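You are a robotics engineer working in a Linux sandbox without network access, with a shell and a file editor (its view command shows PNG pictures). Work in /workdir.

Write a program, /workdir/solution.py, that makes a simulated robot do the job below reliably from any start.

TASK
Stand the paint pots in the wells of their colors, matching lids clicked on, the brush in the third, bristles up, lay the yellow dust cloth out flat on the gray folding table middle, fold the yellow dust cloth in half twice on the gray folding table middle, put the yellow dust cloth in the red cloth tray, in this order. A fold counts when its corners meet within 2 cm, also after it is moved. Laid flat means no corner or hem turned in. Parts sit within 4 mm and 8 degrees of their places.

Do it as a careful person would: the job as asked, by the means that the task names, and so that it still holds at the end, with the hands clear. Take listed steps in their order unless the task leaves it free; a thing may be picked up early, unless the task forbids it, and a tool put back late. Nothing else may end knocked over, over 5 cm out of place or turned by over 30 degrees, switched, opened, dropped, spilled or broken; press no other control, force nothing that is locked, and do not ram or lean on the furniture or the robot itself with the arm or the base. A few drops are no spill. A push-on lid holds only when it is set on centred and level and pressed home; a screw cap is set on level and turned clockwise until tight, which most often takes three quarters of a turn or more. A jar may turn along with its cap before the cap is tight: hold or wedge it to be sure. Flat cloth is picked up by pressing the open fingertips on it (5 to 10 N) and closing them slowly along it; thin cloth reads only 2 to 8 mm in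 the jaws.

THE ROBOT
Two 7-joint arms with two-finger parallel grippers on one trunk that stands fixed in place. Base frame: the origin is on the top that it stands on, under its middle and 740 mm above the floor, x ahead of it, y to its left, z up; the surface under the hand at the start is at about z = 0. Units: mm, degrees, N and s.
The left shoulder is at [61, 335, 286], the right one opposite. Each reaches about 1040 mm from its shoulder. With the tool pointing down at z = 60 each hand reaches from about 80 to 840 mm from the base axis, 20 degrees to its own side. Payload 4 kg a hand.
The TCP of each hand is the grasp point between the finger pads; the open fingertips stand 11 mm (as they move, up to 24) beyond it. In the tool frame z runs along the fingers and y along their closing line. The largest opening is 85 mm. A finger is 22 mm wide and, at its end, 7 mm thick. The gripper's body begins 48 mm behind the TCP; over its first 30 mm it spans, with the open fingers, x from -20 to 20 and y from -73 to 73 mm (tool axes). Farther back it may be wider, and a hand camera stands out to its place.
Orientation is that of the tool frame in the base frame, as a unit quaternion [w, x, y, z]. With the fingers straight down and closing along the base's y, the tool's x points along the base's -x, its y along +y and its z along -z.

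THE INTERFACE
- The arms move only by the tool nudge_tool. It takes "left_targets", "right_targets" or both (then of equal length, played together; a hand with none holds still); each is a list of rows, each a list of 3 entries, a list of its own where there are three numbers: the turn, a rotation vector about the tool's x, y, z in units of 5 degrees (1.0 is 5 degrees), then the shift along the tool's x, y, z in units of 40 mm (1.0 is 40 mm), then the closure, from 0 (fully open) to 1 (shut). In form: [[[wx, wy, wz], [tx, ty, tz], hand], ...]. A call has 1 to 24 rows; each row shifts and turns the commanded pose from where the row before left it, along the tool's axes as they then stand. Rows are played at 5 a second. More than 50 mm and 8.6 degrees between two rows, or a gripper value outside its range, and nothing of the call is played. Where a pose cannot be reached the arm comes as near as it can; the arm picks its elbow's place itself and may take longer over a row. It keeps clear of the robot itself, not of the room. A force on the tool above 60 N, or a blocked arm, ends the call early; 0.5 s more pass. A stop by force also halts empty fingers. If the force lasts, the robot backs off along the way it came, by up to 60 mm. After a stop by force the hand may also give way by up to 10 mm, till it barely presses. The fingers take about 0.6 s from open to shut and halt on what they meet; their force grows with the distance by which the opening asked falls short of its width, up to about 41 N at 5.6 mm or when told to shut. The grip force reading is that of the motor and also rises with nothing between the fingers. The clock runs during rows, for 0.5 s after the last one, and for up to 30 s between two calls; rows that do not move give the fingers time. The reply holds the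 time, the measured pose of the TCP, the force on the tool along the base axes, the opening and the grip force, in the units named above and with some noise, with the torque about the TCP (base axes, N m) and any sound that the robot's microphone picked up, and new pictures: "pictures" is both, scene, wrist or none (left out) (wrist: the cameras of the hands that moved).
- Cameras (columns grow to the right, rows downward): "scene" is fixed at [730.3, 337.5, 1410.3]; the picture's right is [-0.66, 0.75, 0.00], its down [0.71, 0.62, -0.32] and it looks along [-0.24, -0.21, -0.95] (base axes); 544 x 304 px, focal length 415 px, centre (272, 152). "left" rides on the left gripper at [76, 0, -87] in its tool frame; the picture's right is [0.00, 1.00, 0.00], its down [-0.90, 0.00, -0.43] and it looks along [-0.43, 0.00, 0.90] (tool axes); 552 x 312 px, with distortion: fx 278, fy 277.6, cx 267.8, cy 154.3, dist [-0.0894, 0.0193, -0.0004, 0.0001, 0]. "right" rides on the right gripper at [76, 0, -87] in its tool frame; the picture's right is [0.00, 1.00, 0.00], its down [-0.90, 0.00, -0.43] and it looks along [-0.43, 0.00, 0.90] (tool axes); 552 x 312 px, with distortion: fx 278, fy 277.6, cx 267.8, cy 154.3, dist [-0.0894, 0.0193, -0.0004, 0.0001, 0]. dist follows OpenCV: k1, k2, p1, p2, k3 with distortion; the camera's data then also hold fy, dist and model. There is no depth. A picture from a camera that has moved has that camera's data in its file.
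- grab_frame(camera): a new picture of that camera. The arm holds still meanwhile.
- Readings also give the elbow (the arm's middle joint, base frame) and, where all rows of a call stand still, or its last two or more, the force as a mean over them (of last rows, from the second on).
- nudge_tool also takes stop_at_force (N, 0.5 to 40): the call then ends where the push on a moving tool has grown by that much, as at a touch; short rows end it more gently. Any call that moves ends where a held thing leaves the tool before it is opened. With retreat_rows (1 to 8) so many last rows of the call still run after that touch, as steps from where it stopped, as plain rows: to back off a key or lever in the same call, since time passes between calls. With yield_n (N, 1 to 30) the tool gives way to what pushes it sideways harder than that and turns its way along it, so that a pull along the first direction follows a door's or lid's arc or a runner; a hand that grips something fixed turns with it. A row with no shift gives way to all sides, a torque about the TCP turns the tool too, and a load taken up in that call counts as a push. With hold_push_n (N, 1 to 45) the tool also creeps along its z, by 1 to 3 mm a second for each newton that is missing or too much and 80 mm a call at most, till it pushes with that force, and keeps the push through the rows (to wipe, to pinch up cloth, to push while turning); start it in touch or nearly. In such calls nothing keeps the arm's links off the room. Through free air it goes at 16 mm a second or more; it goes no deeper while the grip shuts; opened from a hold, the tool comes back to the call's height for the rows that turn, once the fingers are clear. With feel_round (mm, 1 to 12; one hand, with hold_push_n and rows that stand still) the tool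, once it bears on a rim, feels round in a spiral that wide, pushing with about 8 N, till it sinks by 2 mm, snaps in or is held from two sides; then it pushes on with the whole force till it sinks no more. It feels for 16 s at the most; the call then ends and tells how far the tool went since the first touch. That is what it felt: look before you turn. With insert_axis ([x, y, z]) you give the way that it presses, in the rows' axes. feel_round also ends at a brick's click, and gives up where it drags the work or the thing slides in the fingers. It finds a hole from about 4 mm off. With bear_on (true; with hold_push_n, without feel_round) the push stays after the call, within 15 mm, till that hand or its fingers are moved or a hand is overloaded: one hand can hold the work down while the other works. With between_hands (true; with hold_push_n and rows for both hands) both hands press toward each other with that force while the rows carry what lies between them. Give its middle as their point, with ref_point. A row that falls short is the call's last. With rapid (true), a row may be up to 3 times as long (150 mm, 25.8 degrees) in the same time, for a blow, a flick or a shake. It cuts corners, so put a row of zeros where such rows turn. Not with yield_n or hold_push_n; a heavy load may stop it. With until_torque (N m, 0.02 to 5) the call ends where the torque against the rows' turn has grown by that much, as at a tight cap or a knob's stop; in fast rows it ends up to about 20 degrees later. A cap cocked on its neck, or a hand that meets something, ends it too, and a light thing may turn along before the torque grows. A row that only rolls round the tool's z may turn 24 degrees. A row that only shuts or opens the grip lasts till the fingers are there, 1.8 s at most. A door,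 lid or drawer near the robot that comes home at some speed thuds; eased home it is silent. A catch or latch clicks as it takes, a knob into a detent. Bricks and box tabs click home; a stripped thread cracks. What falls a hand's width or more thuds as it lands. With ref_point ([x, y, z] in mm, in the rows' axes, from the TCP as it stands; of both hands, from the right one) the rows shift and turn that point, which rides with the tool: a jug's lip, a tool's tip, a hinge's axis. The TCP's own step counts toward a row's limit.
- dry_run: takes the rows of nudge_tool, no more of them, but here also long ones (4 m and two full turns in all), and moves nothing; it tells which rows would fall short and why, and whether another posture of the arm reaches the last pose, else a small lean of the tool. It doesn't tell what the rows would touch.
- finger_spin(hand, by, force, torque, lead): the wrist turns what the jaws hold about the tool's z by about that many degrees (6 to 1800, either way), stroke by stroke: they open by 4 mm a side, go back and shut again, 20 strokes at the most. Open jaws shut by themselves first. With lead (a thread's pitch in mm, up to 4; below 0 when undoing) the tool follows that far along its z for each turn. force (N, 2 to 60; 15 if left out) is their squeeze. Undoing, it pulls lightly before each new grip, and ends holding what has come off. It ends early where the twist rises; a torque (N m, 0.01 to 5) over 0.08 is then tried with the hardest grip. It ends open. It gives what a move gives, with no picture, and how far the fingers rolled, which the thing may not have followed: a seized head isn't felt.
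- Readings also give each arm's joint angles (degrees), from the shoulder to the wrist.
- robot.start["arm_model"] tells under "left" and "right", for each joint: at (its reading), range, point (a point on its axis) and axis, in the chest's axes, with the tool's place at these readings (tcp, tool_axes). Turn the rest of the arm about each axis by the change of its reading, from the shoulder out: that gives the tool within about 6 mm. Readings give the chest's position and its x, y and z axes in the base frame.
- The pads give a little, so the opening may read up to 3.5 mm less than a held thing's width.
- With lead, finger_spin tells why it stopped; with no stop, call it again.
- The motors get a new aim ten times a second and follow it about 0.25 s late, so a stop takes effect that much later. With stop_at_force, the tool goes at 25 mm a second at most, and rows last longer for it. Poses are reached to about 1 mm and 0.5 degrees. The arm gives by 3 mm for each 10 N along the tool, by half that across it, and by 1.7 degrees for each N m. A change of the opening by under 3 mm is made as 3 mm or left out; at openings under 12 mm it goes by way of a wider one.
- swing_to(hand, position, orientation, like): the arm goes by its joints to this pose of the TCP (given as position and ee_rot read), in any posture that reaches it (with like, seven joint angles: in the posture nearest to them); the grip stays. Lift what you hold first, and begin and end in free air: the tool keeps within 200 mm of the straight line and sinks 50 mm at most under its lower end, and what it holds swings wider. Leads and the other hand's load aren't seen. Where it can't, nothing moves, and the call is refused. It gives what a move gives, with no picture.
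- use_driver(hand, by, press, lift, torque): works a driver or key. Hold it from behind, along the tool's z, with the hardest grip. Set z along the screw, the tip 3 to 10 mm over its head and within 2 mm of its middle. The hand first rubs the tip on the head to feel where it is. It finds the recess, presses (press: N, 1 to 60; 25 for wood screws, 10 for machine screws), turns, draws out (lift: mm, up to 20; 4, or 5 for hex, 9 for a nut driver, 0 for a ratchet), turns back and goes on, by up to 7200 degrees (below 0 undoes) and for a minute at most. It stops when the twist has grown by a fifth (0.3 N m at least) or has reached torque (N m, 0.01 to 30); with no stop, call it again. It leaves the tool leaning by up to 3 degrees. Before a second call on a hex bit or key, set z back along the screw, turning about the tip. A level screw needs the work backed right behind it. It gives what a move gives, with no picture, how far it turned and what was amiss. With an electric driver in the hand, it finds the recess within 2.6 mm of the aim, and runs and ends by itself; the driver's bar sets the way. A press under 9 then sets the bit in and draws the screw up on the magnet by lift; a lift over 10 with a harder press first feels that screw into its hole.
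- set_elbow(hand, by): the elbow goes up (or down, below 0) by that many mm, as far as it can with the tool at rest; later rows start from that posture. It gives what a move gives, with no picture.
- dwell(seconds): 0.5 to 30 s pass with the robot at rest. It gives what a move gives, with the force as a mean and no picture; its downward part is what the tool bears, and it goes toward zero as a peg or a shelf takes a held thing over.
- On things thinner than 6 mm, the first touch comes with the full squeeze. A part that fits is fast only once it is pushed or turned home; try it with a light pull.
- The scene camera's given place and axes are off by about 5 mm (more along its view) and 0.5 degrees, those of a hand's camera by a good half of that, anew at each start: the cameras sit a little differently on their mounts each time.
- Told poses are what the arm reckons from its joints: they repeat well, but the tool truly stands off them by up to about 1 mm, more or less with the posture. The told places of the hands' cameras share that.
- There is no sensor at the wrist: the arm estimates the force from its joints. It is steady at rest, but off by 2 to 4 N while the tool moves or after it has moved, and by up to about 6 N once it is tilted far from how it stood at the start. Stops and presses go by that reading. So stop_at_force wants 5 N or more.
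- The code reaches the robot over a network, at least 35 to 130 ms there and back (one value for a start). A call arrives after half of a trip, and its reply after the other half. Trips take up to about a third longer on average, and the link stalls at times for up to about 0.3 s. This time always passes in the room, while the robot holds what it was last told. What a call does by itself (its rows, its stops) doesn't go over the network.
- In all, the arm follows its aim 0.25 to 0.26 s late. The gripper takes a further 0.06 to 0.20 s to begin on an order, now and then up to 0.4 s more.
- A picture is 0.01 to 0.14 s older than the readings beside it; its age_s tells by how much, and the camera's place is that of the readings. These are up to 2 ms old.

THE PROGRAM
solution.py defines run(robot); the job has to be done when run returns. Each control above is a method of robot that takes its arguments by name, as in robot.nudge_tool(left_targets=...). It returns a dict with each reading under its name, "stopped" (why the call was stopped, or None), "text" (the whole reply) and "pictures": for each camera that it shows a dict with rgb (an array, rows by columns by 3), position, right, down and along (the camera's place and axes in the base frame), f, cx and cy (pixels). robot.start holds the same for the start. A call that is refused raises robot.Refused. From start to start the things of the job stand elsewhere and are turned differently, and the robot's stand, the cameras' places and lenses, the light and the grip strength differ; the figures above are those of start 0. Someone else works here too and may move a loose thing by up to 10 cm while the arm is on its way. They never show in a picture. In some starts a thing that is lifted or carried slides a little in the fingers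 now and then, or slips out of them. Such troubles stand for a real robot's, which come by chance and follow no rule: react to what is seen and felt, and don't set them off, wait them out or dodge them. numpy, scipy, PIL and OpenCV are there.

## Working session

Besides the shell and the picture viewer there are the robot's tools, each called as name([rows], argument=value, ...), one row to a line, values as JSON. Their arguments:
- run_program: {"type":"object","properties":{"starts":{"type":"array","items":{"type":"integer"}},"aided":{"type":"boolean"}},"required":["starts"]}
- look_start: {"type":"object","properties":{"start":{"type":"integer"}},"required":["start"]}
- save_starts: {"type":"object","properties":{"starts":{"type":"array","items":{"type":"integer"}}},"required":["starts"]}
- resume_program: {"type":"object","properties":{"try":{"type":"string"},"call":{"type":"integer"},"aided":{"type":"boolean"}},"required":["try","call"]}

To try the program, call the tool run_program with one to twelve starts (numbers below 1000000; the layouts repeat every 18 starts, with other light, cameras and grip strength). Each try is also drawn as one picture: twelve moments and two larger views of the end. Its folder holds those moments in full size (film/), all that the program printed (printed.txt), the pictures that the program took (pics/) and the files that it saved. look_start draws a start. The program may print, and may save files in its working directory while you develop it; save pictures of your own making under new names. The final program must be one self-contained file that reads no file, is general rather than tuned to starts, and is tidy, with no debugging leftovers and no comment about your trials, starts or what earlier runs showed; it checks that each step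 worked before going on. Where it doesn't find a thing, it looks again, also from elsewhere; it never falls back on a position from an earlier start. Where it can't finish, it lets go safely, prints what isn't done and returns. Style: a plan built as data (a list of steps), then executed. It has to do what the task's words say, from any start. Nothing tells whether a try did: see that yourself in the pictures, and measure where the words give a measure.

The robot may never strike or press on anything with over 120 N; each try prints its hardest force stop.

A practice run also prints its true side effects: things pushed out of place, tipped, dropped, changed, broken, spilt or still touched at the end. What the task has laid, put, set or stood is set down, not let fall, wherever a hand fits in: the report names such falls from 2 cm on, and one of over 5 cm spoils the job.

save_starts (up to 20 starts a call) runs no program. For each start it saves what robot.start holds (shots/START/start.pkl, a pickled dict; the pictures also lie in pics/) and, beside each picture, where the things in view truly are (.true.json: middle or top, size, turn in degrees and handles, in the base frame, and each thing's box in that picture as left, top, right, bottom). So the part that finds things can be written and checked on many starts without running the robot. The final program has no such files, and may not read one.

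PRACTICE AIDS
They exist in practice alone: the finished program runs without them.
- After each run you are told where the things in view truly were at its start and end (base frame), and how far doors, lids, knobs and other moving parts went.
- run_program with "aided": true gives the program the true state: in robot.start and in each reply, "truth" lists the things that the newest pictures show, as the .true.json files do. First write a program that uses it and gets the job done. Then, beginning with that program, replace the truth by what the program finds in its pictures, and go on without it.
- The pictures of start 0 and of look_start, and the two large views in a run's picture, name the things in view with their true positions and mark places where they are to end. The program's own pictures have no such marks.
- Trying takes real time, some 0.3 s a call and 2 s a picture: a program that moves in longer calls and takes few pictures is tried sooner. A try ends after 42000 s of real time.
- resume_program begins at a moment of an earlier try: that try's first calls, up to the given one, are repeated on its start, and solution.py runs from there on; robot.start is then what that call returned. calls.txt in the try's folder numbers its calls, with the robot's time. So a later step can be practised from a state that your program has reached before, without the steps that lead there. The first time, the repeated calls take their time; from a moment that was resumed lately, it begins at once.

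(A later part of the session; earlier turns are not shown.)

```bash
cd /workdir && cat src/g_cloth.py
```

```text
# ---------------------------------------------------------------- handling the cloth
# Most moves with the cloth are of one kind: pinch it, let it hang, glide it onto the table and let go.
# Held by two corners it spreads out. Held by the ends of its middle line it falls in half, corner on corner.

MIDDLE_SIZE = 400.0
ROBOT_BLOCKS = [block((0, 0), (0, 0), 50, 60), block((0, 0), (42, 0), 32, 110),
                block((61, 335), (61, 335), 54, 300), block((61, -335), (61, -335), 54, 300)]


@dataclasses.dataclass
class Grip:
    """A place to pinch: the fingers close along the heading, give or take the play in degrees."""
    xy: np.ndarray
    heading: float
    opening: float
    play: float = 0.0
    height: float = 2.0
    upright: float = 12.0       # the lean that costs one
    slant: float = None         # at a corner: from the heading to the line that halves the corner


@dataclasses.dataclass
class Hold:
    """How the cloth hangs from its grips, and how it is to lie behind them when it has landed."""
    grips: list
    span: float                 # between the hands
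    drop: float                 # from the fingertips down to the hem
    lead: float                 # of the cloth ahead of the hands
    width: float
    body: float = None          # held by an edge or a corner: the heading from there into the cloth
    lean: tuple = (0.0,)        # of the fingers, in the last keys
    strict: float = 12.0        # the miss of that lean that costs one
    rear: tuple = (0.0, 0.0)    # toward the side that had better trail, as long as the cost of its leading
    stray: float = 25.0         # the cost of landing wholly outside the table's middle
    nearest: float = 0.0        # the least x that is sought for the middle of the landed cloth
    then: object = None         # from a flight to the holds that may come next, the likeliest first
    after: object = None        # from a flight to the further cost of how it leaves the cloth
    EXACT = 0                   # in so many last keys the lean has to be the wished one

    @property
    def length(self):
        return self.drop + self.lead

    @property
    def glide(self):
        """Rows of distance ahead and height of the fingertips that lay the cloth out behind them, hem first."""
        drop = self.drop
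        return np.array([(0, drop + 18), (70, drop - 22), (drop / 2 + 58, drop / 2), (drop + 14, 32), (drop + 36, 18)])


class Lay(Hold):
    """A hold by an edge. Its glide ends straight down, so that the held hem lands ahead, and with a stroke onward."""
    OVER, SLANT, PULL, LEAN, EXACT = 28.0, -4.0, 2.8, 28.0, 2

    @property
    def length(self):
        return self.drop + self.lead + 20

    @property
    def glide(self):
        drop, end = self.drop, self.drop + 32
        return np.vstack([super().glide[:3], (drop + 10, self.OVER + 16), (end, self.OVER),
                          (end + self.SLANT, 10), (end + self.SLANT, 5), (end + 35, 5)])


@dataclasses.dataclass
class Flight:
    """A planned move: each hand's grip and its keys from the pinch on, and how the cloth lands."""
    cost: float
    hold: Hold
    grips: dict
    keys: dict
    course: float
    shape: np.ndarray           # the landed cloth's corners, the two by the hands first

    def part(self, first, last=None):
        return [keys[first:last] for keys in self.keys.values()]


class ClothHandler:
    """Plans and makes single moves with the cloth."""

    def __init__(self, scene):
        self.scene, self.body = scene, scene.body

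    # ------------------------------------------------------------ planning

    @staticmethod
    def pinch_ways(hand, grip):
        """The ways down onto a grip, with their costs."""
        ways, costs = [], []
        for turn in (0.0, -grip.play, grip.play)[:3 if grip.play else 1]:
            for yaw in hand.yaws(grip.xy, grip.heading + 90 + turn):
                for lean in (0, -4, 4, -10, 10, -20, 20):
                    low = tip_pose(grip.xy + heading(yaw) * lean * 0.4, grip.height + abs(lean) * 0.17, yaw,
                                   heading(yaw) * lean, grip.opening)
                    ways.append([moved(low, dz=SAFE_HEIGHT), moved(low, dz=40), low])
                    costs.append((turn / 15) ** 2 + (lean / grip.upright) ** 2)
        return np.array(ways), np.array(costs)

    def pinches(self, grips, keep=3):
        """The cheapest ways to take the grips, no two alike in their wrists' turns: (cost, {hand: (grip, pose)})."""
        body, found = self.body, []
        for hands in itertools.permutations(body.hands):
            options = [self.pinch_ways(hand, grip) for hand, grip in zip(hands, grips)]
            options += [(np.array([[body.rest_pose(hands[1])] * 3]), 0.0)] * (2 - len(grips))
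            trials = [Rehearsal(hand, ways, body.blocks(), steps=1) for hand, (ways, _) in zip(hands, options)]
            costs = [trial.cost + extra for trial, (_, extra) in zip(trials, options)]
            picks = np.array(list(itertools.product(*[np.argsort(cost)[:10] for cost in costs])))
            gaps = gap_between(trials[0].balls[picks[:, 0]], COARSE_RADII, trials[1].balls[picks[:, 1]], COARSE_RADII)
            total = sum(cost[pick] for cost, pick in zip(costs, picks.T)) + 2 * tightest(gaps, 10, 45)
            seen = []
            for i in np.argsort(total):
                lows = np.array([trial.ways[pick, -1] for trial, pick in zip(trials, picks[i])])
                if total[i] < FORBIDDEN and all(abs(lows[:, 3] - other).max() > 90 for other in seen):
                    seen.append(lows[:, 3])
                    found.append((float(total[i]), dict(zip(hands, zip(grips, lows)))))
        return sorted(found, key=lambda option: option[0])[:keep]

    def ease(self, grips):
        """The cost of taking these grips."""
        return min([FORBIDDEN] + [cost for cost, _ in self.pinches(grips, 1)])

    def outside(self, corners):
        """The share of a rectangle that lies outside the table's middle."""
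        u, v = (share.reshape(-1, 1) for share in np.meshgrid(*[np.linspace(0.03, 0.97, 12)] * 2))
        points = corners[..., :1, :] + u * (corners[..., 1:2, :] - corners[..., :1, :]) \
            + v * (corners[..., 3:, :] - corners[..., :1, :])
        return np.clip((abs(points - self.scene.middle).max(-1) - MIDDLE_SIZE / 2) / 24 + 0.5, 0, 1).mean(-1)

    def room(self, points):
        """How far these places on the table are from the robot and from all that stands there."""
        tray = self.scene.tray
        beside = (abs(spun(points - tray.xy, -tray.yaw)) - (tray.LENGTH / 2, tray.WIDTH / 2)).max(-1)
        return np.minimum(plan_gap(points, np.array(ROBOT_BLOCKS + self.body.things())).min(-1), beside)

    def landings(self, hold):
        """Places to land the cloth on: rows of cost, the hands' last x and y, and their course; and the cloth's corners."""
        shifts = np.array([(x, y) for x in range(-40, 161, 20) for y in range(-120, 121, 30)], float)
        centres = np.maximum(self.scene.middle, (hold.nearest, -math.inf)) + shifts
        along, aside = np.linspace(20 - hold.glide[-1, 0], hold.lead + 6, 21), np.linspace(-0.5, 0.5, 17) * hold.width
        swept = np.array([*itertools.product(along, aside[::8]), *itertools.product(along[::10], aside)])
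        rows, corners = [], []
        for course in range(-180, 180, 15):
            ends = centres + heading(course) * (hold.length / 2 - hold.lead)
            shapes = centres[:, None] + rectangle((0, 0), course, hold.length, hold.width)
            cost = hold.stray * self.outside(shapes) + (shifts ** 2).sum(1) / 130 ** 2 \
                + 2 * squeeze(self.room(ends[:, None] + spun(swept, course)).min(1), 4, 25)
            best = np.argsort(cost)[[0, 1, 2, 4, 7, 11, 17, 25]]
            rows.append(np.c_[cost[best], ends[best], np.full(len(best), course)]), corners.append(shapes[best])
        rows, corners = np.vstack(rows), np.vstack(corners)
        return rows[rows[:, 0] < FORBIDDEN], corners[rows[:, 0] < FORBIDDEN]

    @staticmethod
    def ways(hold, taken, ends, courses):
        """For each landing, each hand's keys from the pinch to the end of the glide, and how far the cloth turns."""
        glide, places = hold.glide, np.array([grip.xy for grip, _ in taken.values()])
        centre = places.mean(0)
        line = bearing(places[0] - places[-1]) if len(places) == 2 else hold.body + 90
        if hold.body is None:
            turns = wrap(courses - line - 90, 180)
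        else:
            ahead = line + 90 + 180 * (abs(wrap(line + 90 - hold.body)) < 90)
            turns = wrap(courses - ahead)
        onward = np.array([heading(course) for course in courses])
        shares = np.r_[0, 0, 0.33, 0.67, [1] * (1 + len(glide))]
        ways = {}
        for (hand, (grip, low)), side in zip(taken.items(), (1, -1) if len(places) == 2 else (0,)):
            half = np.array([[heading(line + turn * share) * side for share in shares] for turn in turns])
            keys = np.zeros(half.shape[:2] + (7,))
            keys[:, :, :2] = centre + (ends - onward * glide[-1, 0] - centre)[:, None] * shares[:, None] + half * hold.span / 2
            keys[:, 5:, :2] += onward[:, None] * glide[:, :1]
            keys[:, 0, :2] = grip.xy
            keys[:, :, 2] = np.r_[max(min(110.0, hold.drop / 2), tip_of(low)[2]), [hold.drop + 45] * 4, glide[:, 1]]
            twist = 0.0
            if grip.slant is not None:
                twist = wrap(bearing(-heading(line) * side - heading(ahead)) - grip.heading - grip.slant)
            keys[:, :, 3] = low[3] + turns[:, None] * shares + twist * np.r_[0, 0.5, [1] * (3 + len(glide))]
            ways[hand] = keys
        wishes = onward[:, None] * np.r_[[0] * (len(shares) - len(hold.lean)), hold.lean][:, None]
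        leans = easy_leans({hand: keys[:, :, :3].reshape(-1, 3) for hand, keys in ways.items()}, wishes.reshape(-1, 2))
        for hand, (grip, low) in taken.items():
            keys = ways[hand]
            misses, last = leans[hand].reshape(wishes.shape) - wishes, len(shares) - hold.EXACT
            misses[:, last:] *= np.maximum(0, 1 - 6 / (np.linalg.norm(misses[:, last:], axis=2, keepdims=True) + 1e-9))
            keys[:, :, 4:6] = wishes + misses
            keys[:, 0, 4:6] = (keys[:, 0, 4:6] + low[4:6]) / 2
            ways[hand] = np.concatenate([np.tile(low, (len(turns), 1, 1)), by_tips(keys)], 1)
        return ways, turns

    def flights(self, hold, pinches=None):
        """The flights that can be made with a hold, the easiest first."""
        pinches = pinches or self.pinches(hold.grips)
        rows, shapes = self.landings(hold) if pinches else ((), ())
        flights = []
        for cost, taken in pinches if len(rows) else ():
            ways, turns = self.ways(hold, taken, rows[:, 1:3], rows[:, 3])
            total = cost + rows[:, 0] + (turns / 120) ** 2 \
                + np.maximum(0, np.array([heading(angle) for angle in rows[:, 3] - turns]) @ hold.rear)
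            easy, onward = np.ones(len(rows), bool), np.array([heading(course) for course in rows[:, 3]])
            for hand, keys in ways.items():
                leans = (keys[:, -len(hold.lean):, 4:6] * onward[:, None]).sum(2)
                total += (((leans - hold.lean) / hold.strict) ** 2).mean(1)
                if hold.EXACT:
                    total += 1.5 * np.maximum(leans[:, -1], 0) + np.linalg.norm(keys[:, -1, 4:6], axis=1) / 3
                azimuth = np.degrees(np.arctan2(*(keys[:, :, 1::-1] - hand.model.shoulder[1::-1]).transpose(2, 0, 1)))
                easy &= abs(keys[:, :, 3] - azimuth).max(1) < 185
            ranks = ((rows[:, 3] == rows[:, 3:]) & (total < total[:, None])).sum(1)
            picks = np.flatnonzero(easy)[np.argsort((total + 0.8 * ranks)[easy])[:52]]
            strains = self.body.rate({hand: keys[picks] for hand, keys in ways.items()}) if len(picks) else ()
            flights += [(Flight(total[i] + strain, hold, {hand: grip for hand, (grip, _) in taken.items()},
                                {hand: keys[i] for hand, keys in ways.items()}, rows[i, 3], shapes[i]), strain)
                        for i, strain in zip(picks, strains)]
        flights.sort(key=lambda pair: pair[0].cost)
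        for flight, strain in flights[:3] if flights and flights[0][0].cost >= FORBIDDEN else ():
            eased, flight.keys = self.body.polish(flight.keys, np.r_[[0.02] * (len(hold.glide) + 4), 0.1, 0.3])
            flight.cost += eased - strain
        return sorted((flight for flight, _ in flights if flight.cost < FORBIDDEN), key=lambda flight: flight.cost)

    def plan(self, hold):
        """The best flight for a hold, with a view to the move that is to follow it; or None."""
        tried = []
        for flight in self.flights(hold):
            if flight.cost >= min([FORBIDDEN] + [other.cost - 0.3 for other in tried]) or len(tried) == 16:
                break
            if all(abs(flight.shape - other.shape).max() > 45 for other in tried):
                flight.cost += hold.after(flight) if hold.after else 0
                if hold.then:
                    flight.cost += min(FORBIDDEN / 2, max(self.ease(following.grips) for following in hold.then(flight)))
                tried.append(flight)
        tried.sort(key=lambda flight: flight.cost)
        best = None
        for flight in tried[:5]:
            if best and best.cost < flight.cost + 1.5:
                break
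            if hold.then and flight.cost < FORBIDDEN / 2:
                following = self.flights(hold.then(flight)[0])
                flight.cost += min(following[0].cost, FORBIDDEN / 4) * 0.7 if following else FORBIDDEN / 2
            best = flight if not best or flight.cost < best.cost else best
        return best

    # ------------------------------------------------------------ moving

    def hover(self, lows):
        """Brings the fingertips just over these poses; a hand with none keeps out of the way."""
        body = self.body
        body.travel({hand: moved(lows[hand], dz=SAFE_HEIGHT) if hand in lows else body.rest_pose(hand) for hand in body.hands})
        body.play_out(Path(*lows).to(*[moved(low, dz=14) for low in lows.values()]))

    def press(self, hands, force):
        """Sets the hovering fingertips on the cloth."""
        self.body.play_out(Path(*hands).up(-13, rows=2))
        self.body.play(Path(*hands).wait(4), hold_push_n=force)

    def slide_jaws(self, hands, openings, force, stroke=(0.0, 0.0)):
        """Opens or closes the fingers step by step while their tips stay pressed on the cloth.

        The tips reach out as they close, and the hand makes room for that a row late, so that the push never drops."""
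        path, step = Path(*hands), np.array(stroke) / len(openings)
        rises = 0.6 * np.diff(tip_reach(np.r_[hands[0].aim[6], openings]))
        for opening, rise in zip(openings, rises if rises.sum() < 0 else np.r_[0.3, rises]):
            path.to(*[moved(p, step, rise, opening) for p in path.ends()])
        self.body.play(path.wait(2) if step.any() else path, hold_push_n=force)

    def rise_to(self, hands, height, speed):
        self.body.play_out(Path(*hands).to(*[moved(hand.aim, dz=height - tip_of(hand.aim)[2]) for hand in hands], speed=speed))

    def pinch(self, flight, force):
        """Pinches the cloth up and lifts it a little; gives the thickness in each of the hold's grips."""
        hands, opening = list(flight.keys), flight.hold.grips[0].opening
        self.hover({hand: keys[0] for hand, keys in flight.keys.items()})
        self.press(hands, force)
        self.slide_jaws(hands, [*np.linspace(opening, 14, max(2, round(opening / 16)))[1:], 0.0], force)
        self.rise_to(hands, 26, 60)
        return np.array([hand.opening for hand in hands])

    def put_back(self, flight, opening):
        """Undoes a pinch: the fingers draw the cloth flat again as they open."""
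        hands = list(flight.keys)
        self.rise_to(hands, 4, 60)
        self.body.play(Path(*hands).wait(3), hold_push_n=7)
        self.slide_jaws(hands, np.linspace(14, opening, round(opening / 14)), 7)
        self.rise_to(hands, 35, 90)

    def hang(self, flight):
        """Lifts the pinched cloth and draws the hands apart, a hem till it is taut. The rest of the flight keeps that span."""
        hands, wide = list(flight.keys), [keys[2] for keys in flight.keys.values()]
        slack = max(0.0, flight.hold.span - apart(flight.hold.grips[0].xy, flight.hold.grips[-1].xy))
        line = unit((tip_of(wide[0]) - tip_of(wide[-1]))[:2])

        def widened(by):
            return [moved(p, side * line * by / 2) for p, side in zip(wide, (1, -1))]

        def tension():
            return float((hands[-1].force - hands[0].force)[:2] @ line / 2)

        self.body.play_out(Path(*hands).through(flight.part(1, 2), 130).through([[p] for p in widened(-slack)], 190).wait(1))
        if len(hands) < 2:
            return
        gain = -min(slack, 16) * isinstance(flight.hold, Lay)
        if slack + gain > 8 and self.body.play(Path(*hands).to(*widened(gain), speed=14), stop_at_force=12):
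            gain = apart(*[tip_of(hand.pose) for hand in hands]) - flight.hold.span - 8
        if isinstance(flight.hold, Lay):
            for gain in np.arange(gain, min(gain + 37, 21), 4):
                self.body.play_out(Path(*hands).to(*widened(gain)).wait(3))
                if tension() > Lay.PULL:
                    break
        self.change_span(flight, gain)

    def change_span(self, flight, gain):
        """Fits the rest of a flight to the span that the cloth has allowed. With a much shorter one it is planned anew."""
        first, second = flight.part(2)
        lines = (first - second)[:, :2] / np.linalg.norm((first - second)[:, :2], axis=1, keepdims=True)
        first[:, :2] += lines * gain / 2
        second[:, :2] -= lines * gain / 2
        if gain < -14:
            taken = {hand: (flight.grips[hand], keys[0]) for hand, keys in flight.keys.items()}
            others = self.flights(dataclasses.replace(flight.hold, span=flight.hold.span + gain), [(0.0, taken)])
            if not others:
                raise Trouble("the cloth is held too short to be laid out")
            flight.keys, flight.course, flight.shape = others[0].keys, others[0].course, others[0].shape

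    def glide(self, flight):
        """Lets the pinched cloth hang, and lays it out behind the hands."""
        hands = list(flight.keys)
        self.hang(flight)
        self.body.play_out(Path(*hands).through(flight.part(2, 7), 190).wait(4))
        self.body.play_out(Path(*hands).through(flight.part(7, 9), 150).through(flight.part(9, 11), 90))

    def let_go(self, flight):
        """Lets go of a crease and draws the fingers off it."""
        path = Path(*flight.keys).grip(36, 2).wait(1)
        self.body.play_out(path.to(*[moved(p, heading(flight.course) * 40, 30) for p in path.ends()], speed=80).up(70))

    def set_down(self, flight):
        """Lands the held hem. The fingers open, pressed on it, as they stroke onward, and so draw the pinches flat."""
        hands, landed = list(flight.keys), [moved(keys[-2], dz=np.linalg.norm(keys[-2, 4:6]) * 0.17) for keys in flight.keys.values()]
        self.body.play_out(Path(*hands).through(flight.part(-3, -2), 60).to(*landed, speed=60).wait(1))
        self.body.play(Path(*hands).wait(4), hold_push_n=9)
        self.slide_jaws(hands, np.linspace(12, 44, 5), 9, heading(flight.course) * np.diff(flight.hold.glide[-2:, 0]))
        self.body.play_out(Path(*hands).up(30, speed=90).up(70))

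    def pat(self, spots, outward, height=2.0, sweep=0.0):
        """Presses the cloth flat with the shut fingertips, spot after spot. They sweep outward so far before they press."""
        body, options = self.body, []
        for hand in body.hands:
            ways, costs = [], []
            for yaw, lean, aside in itertools.product(hand.yaws(spots[0], bearing(outward) + 90), (0, -10, 10, -20, 20), (0, -5, 5)):
                lows = [tip_pose(spot, height + abs(aside) * 0.19, yaw, outward * lean + across(outward) * aside)
                        for spot in (spots[0], spots[-1])]
                first = moved(lows[0], -outward * sweep)
                ways.append([moved(first, dz=SAFE_HEIGHT), first, *lows, moved(lows[1], dz=SAFE_HEIGHT)])
                costs.append((lean / 14) ** 2 + (aside / 4) ** 2 + abs(yaw - hand.aim[3]) / 180)
            costs = body.rate({hand: np.array(ways)}) + costs
            options.append((costs.min() + (hand is body.right), hand, ways[np.argmin(costs)]))
        cost, hand, way = min(options, key=lambda option: option[0])
        if cost >= FORBIDDEN:
            for part in np.array_split(spots, 2) if len(spots) > 2 else ():
                self.pat(part, outward, height, sweep)
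            return
        body.travel({other: way[0] if other is hand else body.rest_pose(other) for other in body.hands})
        path = Path(hand)
        for low in np.linspace(way[2], way[3], len(spots)):
            first = moved(low, -outward * sweep)
            body.play_out(path.to(moved(first, dz=26)).through([[moved(first, dz=3), moved(low, dz=3)]], 60))
            body.play(Path(hand).wait(5), hold_push_n=14)
            path = Path(hand).to(moved(low, dz=26))
        body.play_out(path.up(100))

    def drag(self, corners, goal):
        """Slides a folded cloth, with the open fingertips pressed on its middle, till its corners lie at the goal."""
        hand, start, end = self.body.left, corners.mean(0), goal.mean(0)
        diagonal = bearing(corners[3] - corners[1])
        shares, ways, costs = np.linspace(0, 1, 7), [], []
        least = wrap(bearing(goal[3] - goal[1]) - diagonal)
        for bow, late, yaw, lean, whole in itertools.product((0, 0.12, -0.1, -0.2), (0.0, 0.35), hand.yaws(start, diagonal, 45),
                                                             (0, -8, 8, -16, 16), (least, least + 360)[:1 + (least < -90)]):
            places = start + np.outer(shares, end - start) + np.outer(np.sin(np.pi * shares ** 0.7), across(end - start) * bow)
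            turns = whole * np.clip((shares - late) / 0.6, 0, 1)
            room = self.room(np.array([place + spun(corners - start, turn) for place, turn in zip(places, turns)]))
            ways.append([pose(place, 7 + abs(lean) * 0.17, yaw + turn, heading(yaw + turn) * lean, 80) for place, turn in zip(places, turns)])
            costs.append(abs(bow) * 8 + abs(lean) / 4 + late + abs(whole) / 90 + abs(wrap(yaw - diagonal - 90, 180)) / 20
                         + 3 * np.minimum(squeeze(room[1:].min(), 0, 30), 20))
        ways = by_tips(ways)
        costs = self.body.rate({hand: ways}) + costs
        if costs.min() >= FORBIDDEN:
            raise Trouble("no way to slide the cloth")
        way = ways[np.argmin(costs)]
        self.hover({hand: way[0]})
        self.press([hand], 9)
        self.body.play(Path(hand).through([way[1:] + np.eye(7)[2] * (hand.aim[2] - way[0, 2])], 90).wait(1), hold_push_n=9)
        self.body.play_out(Path(hand).up(30, speed=80).up(70))
```

```bash
cd /workdir && cat src/h_work.py src/i_main.py
```

```text
# ---------------------------------------------------------------- the steps with the cloth
# A folded cloth's outline is kept in one order. Folded once: an open corner, the two ends of the crease, the other open
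# corner. Folded twice: the second crease's open end, the cloth's centre, the first crease's ends, the corners that meet.

HALF, QUARTER = np.array([276.0, 167.0]), np.array([168.0, 140.0])


def ordered(quad, like):
    """The corners of a four-sided figure in the order of those of a like one."""
    orders = [np.roll(quad[::step], shift, 0) for step in (1, -1) for shift in range(4)]
    return min(orders, key=lambda order: ((order - order.mean(0) - like + like.mean(0)) ** 2).sum())


class ClothWork:
    """Spreading, folding and stowing the cloth; each step ends with a look at what it has done."""
    SECOND_INSETS, SECOND_FORCE = (16, 14), 14
    SECOND_LEAN = (-12, -24, -34, -38, -38, -38, -38)
    OVERHANG, FACE_LEAN, TRAY_LEAN = 34.0, 70.0, 25.0

    def __init__(self, scene):
        self.scene, self.body, self.handler = scene, scene.body, ClothHandler(scene)
        self.near = None
        self.folds, self.corners, self.floor = 0, None, 0.0     # how often it is folded, and where it lies so
        self.laid, self.first_fold = None, None                 # the flight that last laid it out, and the next one
        self.shunned = []                                       # grips that have not served: place, radius, what is left of their promise
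        self.awkward = []                                       # where it has lain flat but could not be folded
        self.misses, self.creased = 0, False
        self.random = np.random.default_rng(0)

    def see(self, height, corners=None, z=2.0):
        """The cloth from above, whole if it can be had; it is sought all over the table if need be."""
        body, scene, yaw = self.body, self.scene, 0.0
        if corners is not None:
            self.near, yaw = corners.mean(0), np.clip(wrap(box_round(corners)[1] + 90, 180), -60, 60)
        if rows_between(body.right.aim, body.rest_pose(body.right)) > 0.5:
            body.travel({body.right: body.rest_pose(body.right)})
        spots, sheet = [spot[0] for spot in SURVEY + FURTHER], None
        for attempt in range(len(spots)):
            view = scene.look(self.near, height, yaw, ahead=0.17 * height)
            try:
                sheet = Sheet(view, self.near, z=z)
            except Trouble:
                self.near, height = np.array(spots[attempt], float), 500
                continue
            self.near = sheet.centre
            if sheet.whole or attempt >= 3:
                return sheet
            height, yaw = min(height + 50, 560), (yaw, 30, -30)[attempt]
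        raise Trouble("the cloth was not found")

    # ------------------------------------------------------------ spreading

    @staticmethod
    def corner_grip(corner, side, opening=40, inset=12):
        """The pinch near a corner that closes along its first or its second side."""
        along, turn = corner.sides[side], (1, -1)[side]
        angle = np.clip((corner.sides[1] - corner.sides[0]) % 360, 30, 90)
        depth = 30 + 12 / math.tan(math.radians(angle))
        return Grip(corner.xy + heading(along) * depth + heading(along + 90 * turn) * inset, along, opening, 15, slant=45 * turn)

    def edge_hold(self, grips, span, body):
        """The hold by two points of the cloth's edge. The wider they are apart, the less hangs below them."""
        length = min(np.prod(CLOTH) / (span + 29), CLOTH[0] + 10)
        return Lay(grips, span, length - 49, 30, max(span + 27, CLOTH[1] - 30), body, nearest=230,
                   lean=(Lay.LEAN / 2, Lay.LEAN, Lay.LEAN, Lay.LEAN, -2.5, -2.5), strict=6,
                   then=lambda flight: [self.first_hold(flight.shape, flight)],
                   after=lambda flight: 15 * sum(abs(ordered(quad, flight.shape) - flight.shape).max() < 50 for quad in self.awkward))

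    def corner_holds(self, sheet, luck):
        """Ways to hang the cloth by a hem or by one corner, each with its promise, the most promising first."""
        holds = []
        for (worth, a, b, length), sides in itertools.product(sheet.hems(), ((1, 0), (0, 0), (1, 1))):
            grips, askew = [self.corner_grip(a, sides[0]), self.corner_grip(b, sides[1])], sides != (1, 0)
            holds.append((worth * 0.45 ** askew, self.edge_hold(grips, length - 29 - 18 * askew, bearing(b.xy - a.xy) + 90)))
        for corner, side in itertools.product(sheet.corners()[:6], (0, 1)):
            grip = self.corner_grip(corner, side)
            holds.append((0.005 + 0.03 * corner.trust,
                          Lay([grip], 0, math.hypot(*CLOTH) - 45, 30, 200, grip.heading + grip.slant, stray=3, nearest=280)))
        holds = [(worth * self.random.uniform(luck, 1) * math.prod(
            left for grip in hold.grips for xy, radius, left in self.shunned if apart(grip.xy, xy) < radius), hold) for worth, hold in holds]
        return sorted(holds, key=lambda pair: -pair[0])

    def spread(self, sheet, luck):
        """Lifts the cloth and lays it down anew; gives its corners as they are meant to lie, or None."""
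        handler, least, flight = self.handler, math.inf, None
        for worth, hold in self.corner_holds(sheet, luck):
            doubt = -25 * math.log(worth + 1e-9)
            if doubt + 8 > least:
                break
            option = handler.plan(hold)
            if option and doubt + option.cost < least:
                least, flight = doubt + option.cost, option
        if not flight:
            raise Trouble("no corner of the cloth can be reached")
        return self.lay(flight, 9)

    def lay(self, flight, force, thickest=math.inf):
        """Makes a flight that lays the cloth out. A hem that has been held twice running had better trail the next time."""
        grips, held = list(flight.grips.values()), self.handler.pinch(flight, force)
        missed = (held < 1.6) | (held > thickest)
        if missed.any():
            self.shunned += [(grip.xy, 15, 0.25) for grip, miss in zip(grips, missed) if miss]
            return self.handler.put_back(flight, grips[0].opening + 2)
        again = self.laid and all(min(apart(grip.xy, corner) for corner in self.laid.shape[:2]) < 70 for grip in grips)
        self.folds, self.floor, self.laid = 0, 0.0, flight
        self.handler.glide(flight)
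        self.handler.set_down(flight)
        self.shunned = [(corner, 70, 0.5) for corner in flight.shape[:2] if again]
        return flight.shape

    def unfold(self, sheet, attempt):
        """Opens a fold that is not true. A small, light pinch takes the top layer alone."""
        corners, opening, force = ordered(sheet.quad(), self.corners), 36 + 2 * attempt, 7 + attempt
        if self.folds == 1 and attempt < 2:
            corners = corners[::int(np.sign(-cv2.contourArea(np.float32(corners), True)))]
            a, b, inward = corners[0], corners[3], bearing(corners[1] + corners[2] - corners[0] - corners[3])
            grips = [self.corner_grip(Corner(a + heading(inward) * 3, (inward - 90, inward), 0, 1), 1, opening, 16),
                     self.corner_grip(Corner(b + heading(inward) * 3, (inward, inward + 90), 0, 1), 0, opening, 16)]
            flight = self.handler.plan(self.edge_hold(grips, CLOTH[1] - 37, inward))
            if flight and flight.cost < 35:
                return self.lay(flight, force, 3.6)
        if self.folds == 1:
            place, inward = corners[[0, 3]].mean(0), unit(corners[1] - corners[0])
        else:
            place, inward = corners[0] + unit(corners[3] - corners[0]) * (70 if self.floor else 45), unit(corners[1] - corners[0])
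        grip = Grip(place + inward * ((31, 46, 38)[attempt % 3] + 8 * self.floor), bearing(inward), opening, height=2 + self.floor, slant=0.0)
        flight = self.handler.plan(Lay([grip], 0, 340, 40, 200, grip.heading, stray=3, nearest=280))
        return flight and self.lay(flight, force)

    def smooth_corners(self, sheet, limit):
        """Presses down the corners that seem short, as they may only be standing up."""
        corners = sheet.quad()
        for corner, flaw in zip(corners, sheet.strays()[1]):
            if flaw >= limit:
                outward = unit(corner - corners.mean(0))
                self.handler.pat([corner - outward * 16], outward, sweep=28)

    def lay_flat(self):
        scene, shape = self.scene, self.corners if self.folds else None
        scene.heap, self.shunned = [], []
        self.near = scene.middle + (40, -30) if self.near is None else self.near
        scene.tray.find(scene.look(scene.tray.xy, 400, -20, ahead=60))
        for attempt in range(14):
            sheet = self.see(480, shape, 2 + self.floor)
            limits = np.add((18, 12, 8, 6) if self.creased else (5.5, 10, 7.5, 5.8), np.clip(attempt - 5, 0, 3) * 0.7)
            placed = self.handler.outside(sheet.quad()) < 0.3
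            if placed and sheet.fits(CLOTH, *limits + (0, 0, 0, 8)) and not sheet.fits(CLOTH, *limits):
                self.smooth_corners(sheet, limits[3])
                sheet = self.see(480, sheet.quad())
            if placed and sheet.fits(CLOTH, *limits):
                self.first_fold = self.handler.plan(self.first_hold(sheet.quad(), self.laid))
                if self.first_fold and self.first_fold.cost < FORBIDDEN / 2:
                    return
                self.awkward.append(sheet.quad())
            if self.folds and sheet.folded and attempt < 4:
                shape = self.unfold(sheet, attempt)
            else:
                shape = self.spread(sheet, 1.0 if attempt < 2 else 0.4)
        raise Trouble("the cloth does not come to lie flat")

    # ------------------------------------------------------------ folding

    @staticmethod
    def middle_hold(a, b, length, insets, opening, **how):
        """The hold by the two ends of a line across the middle of a cloth of this length."""
        line = unit(b - a)
        grips = [Grip(xy, bearing(line) + 90, opening, upright=7) for xy in (a + line * insets[0], b - line * insets[1])]
        return Hold(grips, apart(a, b) - sum(insets) - 2, (length - opening) / 2, opening / 2 - 4, apart(a, b), **how)

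    def first_hold(self, corners, laid):
        """The hold by the middles of the long sides. The hem that the cloth was laid out by had better come underneath."""
        def second_holds(flight):
            half = flight.shape[[3, 0, 1, 2]]
            return [self.second_hold(spun(half - half.mean(0), turn) + half.mean(0) - (abs(turn) * 1.5, 0)) for turn in (0, -5, 5)]

        corners = np.roll(corners, -int(apart(corners[1], corners[2]) > apart(corners[0], corners[1])), 0)
        inset = (14, 17, 12)[self.misses % 3]
        return self.middle_hold(corners[:2].mean(0), corners[2:].mean(0), CLOTH[0], (inset, inset), 46.0, lean=(-15, -34, -38),
                                rear=-5 * heading(laid.course) if laid else np.zeros(2), then=second_holds)

    def second_hold(self, half):
        """The hold by the middles of the open side and of the crease."""
        def turn_to_edge(flight):
            corners = self.landed_quarter(flight)
            return (wrap(120 - bearing(corners[3] - corners[1])) / 110) ** 2

        return self.middle_hold(half[[0, 3]].mean(0), half[1:3].mean(0), CLOTH[1], self.SECOND_INSETS, FULL_OPEN,
                                lean=self.SECOND_LEAN, after=turn_to_edge)

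    @staticmethod
    def landed_quarter(flight):
        open_end = flight.part(-1)[0][0]
        first = apart(open_end, flight.shape[0]) < apart(open_end, flight.shape[1])
        return flight.shape[[0, 1, 2, 3] if first else [1, 0, 3, 2]]

    def wings(self, flight):
        """What each hand's camera sees of the pinched cloth: for either side, how far it reaches mostly, and at the most."""
        return np.array([wings(self.scene.shoot(hand), hand) for hand in flight.keys])

    def fold_once(self):
        flight = self.first_fold
        held, reaches = self.handler.pinch(flight, 9), self.wings(flight)[:, :, 1]
        if held.min() < 1.9 or np.any(abs(reaches[:, 0] - reaches[:, 1]) > 16):
            self.misses += 1
            self.handler.put_back(flight, 80)
            raise Trouble("the middles of the cloth's sides could not be taken")
        self.handler.glide(flight)
        self.handler.let_go(flight)
        self.check_half(flight.shape[[3, 0, 1, 2]], 2.0)

    def check_half(self, corners, slack=0.0):
        """Looks at the cloth that is folded once: a layer that stands out makes it too long, or spoils its outline."""
        sheet = self.see(360, corners)
        self.folds, self.corners = 1, ordered(sheet.quad(), corners)
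        first, _, second, open_side = side_lengths(self.corners)
        if abs(open_side - HALF[0]) > 3.6 + slack or abs(first - second) > 4.5 + slack \
                or not sheet.fits(HALF, 12, 12, 3.4 + slack / 2, 6 + slack):
            raise Trouble("the first fold is not true")

    def press_crease(self):
        a, b = self.corners[1:3]
        line, outward = unit(b - a), unit(a + b - self.corners[0] - self.corners[3])
        self.handler.pat(np.linspace(a + line * 13, b - line * 13, round(apart(a, b) / 28)) - outward * 7, outward)
        self.creased = True
        self.check_half(self.corners)

    def take_both_layers(self):
        """Pinches the cloth that is folded once. Both layers are held if the open side is thick and neither stays behind."""
        for _ in range(3):
            flight = self.handler.plan(self.second_hold(self.corners))
            if not flight:
                break
            held, reaches = self.handler.pinch(flight, self.SECOND_FORCE), self.wings(flight)
            mostly, most = reaches[:, :, 0], reaches[:, :, 1]
            if np.all(held > (4.2, 3)) and held.max() < 9.5 and not (np.any(abs(np.diff(mostly)) > 12) or np.any(most - mostly > 10)):
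                return flight
            self.handler.put_back(flight, FULL_OPEN)
            self.check_half(self.corners, 0.5)
        raise Trouble("both layers of the cloth could not be taken")

    def fold_again(self):
        flight = self.take_both_layers()
        self.handler.glide(flight)
        self.handler.let_go(flight)
        if not self.lies_folded(self.landed_quarter(flight), 12, 12, 9, 9):
            raise Trouble("the second fold is not true")

    def lies_folded(self, corners, *limits):
        """Looks at the cloth that is folded twice."""
        sheet = self.see(260, corners, 3 + self.floor)
        self.folds, self.corners = 2, ordered(sheet.quad(), corners)
        return sheet.fits(QUARTER, *limits)

    # ------------------------------------------------------------ into the tray

    def slide_to_edge(self):
        """Slides the folded cloth till the corners that meet stand out over the table's left edge."""
        edge, shape = self.scene.middle[1] + HALF_TABLE[1], self.corners - self.corners[3]
        shape = spun(shape, 120 - bearing(-shape[1]))
        for short in (14, 0, 0, 0):
            goal = shape + (400, edge + self.OVERHANG - short)
            self.handler.drag(self.corners, goal)
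            quad = ordered(self.see(260, goal, 3).quad(), goal)
            self.corners = spun(shape - shape[1], bearing(quad[0] - quad[1] + quad[3] - quad[2])
                                - bearing(shape[0] - shape[1] + shape[3] - shape[2])) + quad[1]
            if abs(self.corners[3, 1] - edge - self.OVERHANG) < 4:
                return
        raise Trouble("the cloth did not come to the table's edge")

    def tray_flight(self):
        """The hand's keys from the grip on the corners that meet, over the table and down into the tray."""
        tray, corners, hand = self.scene.tray, self.corners, self.body.left
        outward = unit(corners[3] - corners[1])
        facing, edge = bearing(outward), self.scene.middle[1] + HALF_TABLE[1]
        grip = corners[3] - outward * (corners[3, 1] - edge - 11 * abs(outward[0]) - 4) / outward[1]
        drop, slant = apart(grip, corners[1]), wrap(facing - bearing(corners[3] - corners[2]))
        ways, costs = [], []
        for turn, side, hanging, landing in itertools.product(range(4), (-90, 90), (20, 32, 44), (self.TRAY_LEAN, 16)):
            yaw = tray.yaw + 90 * turn
            course = facing + wrap(yaw + slant - facing)
            ahead, slack = heading(course), (np.roll(tray.INSIDE, turn) - QUARTER) / 2
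            end = tray.xy + ahead * (drop - math.hypot(*QUARTER) / 2) \
                - spun((slack - np.minimum(20, slack)) * np.sign(heading(slant)), yaw)
            rise = ((0, 4, self.FACE_LEAN), (5, 50, self.FACE_LEAN - 15), (50, 160, 40), (110, drop + 125, 20))
            glide = ((drop + 26, drop + 125, hanging), (drop + 26, drop + 50, hanging), (drop - 6, drop + 2, hanging),
                     (drop / 2 - 16, drop / 2 + 4, (hanging + landing) / 2), (18, 38, landing), (0, 12, landing))
            ways.append([tip_pose(grip - outward * back, z, facing + side, -outward * lean) for back, z, lean in rise]
                        + [tip_pose(end - ahead * back, z, course + side, -ahead * lean) for back, z, lean in glide])
            costs.append(abs(hanging - 30) / 20 + (self.TRAY_LEAN - landing) / 2 + turn % 2)
        costs = self.body.rate({hand: np.array(ways)}) + costs
        if costs.min() >= FORBIDDEN:
            raise Trouble("no way into the tray")
        return np.array(ways[np.argmin(costs)]), outward

    def stow(self):
        body, hand, tray = self.body, self.body.left, self.scene.tray
        tray.find(self.scene.look(tray.xy, 400, -20, ahead=60))
        self.slide_to_edge()
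        keys, outward = self.tray_flight()
        beside = moved(keys[0], outward * 55, opening=70)
        body.travel({hand: moved(beside, dz=135)})
        body.play_out(Path(hand).to(beside).to(moved(keys[0], opening=70), speed=70).wait(1))
        body.play_out(Path(hand).grip(14, 4).grip(0).wait(2))
        if hand.opening < 2.5:
            body.play_out(Path(hand).grip(70, 3).to(beside, speed=70).up(135))
            raise Trouble("the fingers missed the folded cloth")
        body.play_out(Path(hand).through([keys[1:3]], 110).through([keys[3:5]], 190).through([keys[5:6]], 120).wait(5))
        if self.gapes(hand):
            self.near, self.folds = self.scene.middle + (120, 70), 0
            body.travel({hand: moved(hand.aim, self.near - hand.aim[:2])})
            raise Trouble("a corner of the folded cloth is not in the fingers")
        body.play_out(Path(hand).through([keys[6:8]], 130).through([keys[8:]], 80).wait(1))
        axes, loose = axes_of(hand.aim), moved(hand.aim, opening=32)
        loose[:3] += axes[:, 1] * np.sign(axes[2, 1]) * 14
        body.play_out(Path(hand).to(loose, rows=3).wait(2))
        body.play_out(Path(hand).to(loose - np.r_[axes[:, 2] * 45, np.zeros(4)], speed=70).up(90))
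        self.floor, turn = tray.FLOOR, bearing(tip_of(keys[-1])[:2] - tip_of(keys[5])[:2]) - bearing(outward)
        if not self.lies_folded(spun(self.corners - self.corners.mean(0), turn) + tray.xy, 12, 12, 12, 12):
            raise Trouble("the cloth does not lie folded in the tray")

    def gapes(self, hand):
        """Whether the folded cloth hangs open, as it does when a corner has dropped: it then fills more of the hand's view."""
        view = self.scene.shoot(hand)
        return (is_yellow(view.colours) * view.clear).mean() > 0.072


# ---------------------------------------------------------------- the job

@dataclasses.dataclass
class Step:
    """A step of the job. Where it fails, the job goes on from the step that is named, or else from the next one."""
    words: str
    action: object
    back_to: str = None
    vital: bool = False


def make_plan(scene):
    parts, cloth = PartHandler(scene), ClothWork(scene)
    flat = "lay the cloth out flat"
    return [Step("find the things", scene.survey, "find the things", vital=True),
            *[Step(words, functools.partial(parts.fit_in, name)) for words, name in (
                ("stand the cream pot in its well", "cream pot"), ("stand the green pot in its well", "green pot"),
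                ("click the cream lid on", "cream lid"), ("click the green lid on", "green lid"),
                ("stand the brush in the third well", "brush"))],
            Step(flat, cloth.lay_flat, flat, vital=True),
            Step("fold the cloth in half", cloth.fold_once, flat, vital=True),
            Step("press the crease", cloth.press_crease, flat, vital=True),
            Step("fold the cloth in half again", cloth.fold_again, flat, vital=True),
            Step("put the cloth in the tray", cloth.stow, flat, vital=True)]


def clear_away(body):
    """Lowers whatever the hands still hold, lets go and takes them up out of the way."""
    holding = [hand for hand in body.hands if hand.aim[6] < 5 and hand.opening > 0.8]
    with contextlib.suppress(Trouble, body.robot.Refused):
        if holding:
            height = min(tip_of(hand.aim)[2] for hand in holding)
            body.play(Path(*holding).up(min(-1, 20 - height), speed=25), stop_at_force=8)
    for hand in body.hands:
        with contextlib.suppress(Trouble, body.robot.Refused):
            if hand.aim[6] < 40 or tip_of(hand.aim)[2] < SAFE_HEIGHT:
                body.play(Path(hand).grip(max(44, hand.aim[6]), 3).up(max(1, SAFE_HEIGHT - tip_of(hand.aim)[2])))


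def execute(plan, body, repeats=20):
    """Goes through the plan; gives the steps that are not done."""
    index, undone = 0, []
    while index < len(plan):
        step = plan[index]
        try:
            step.action()
        except (Trouble, body.robot.Refused) as trouble:
            print(f"{step.words}: {trouble}")
            clear_away(body)
            if step.back_to and repeats:
                index, repeats = [other.words for other in plan].index(step.back_to), repeats - 1
                continue
            if step.vital:
                return undone + plan[index:]
            undone.append(step)
        index += 1
    return undone


def run(robot):
    body = Body(robot)
    undone = execute(make_plan(Scene(body)), body)
    clear_away(body)
    print("not done: " + "; ".join(step.words for step in undone) if undone else "all done")
```

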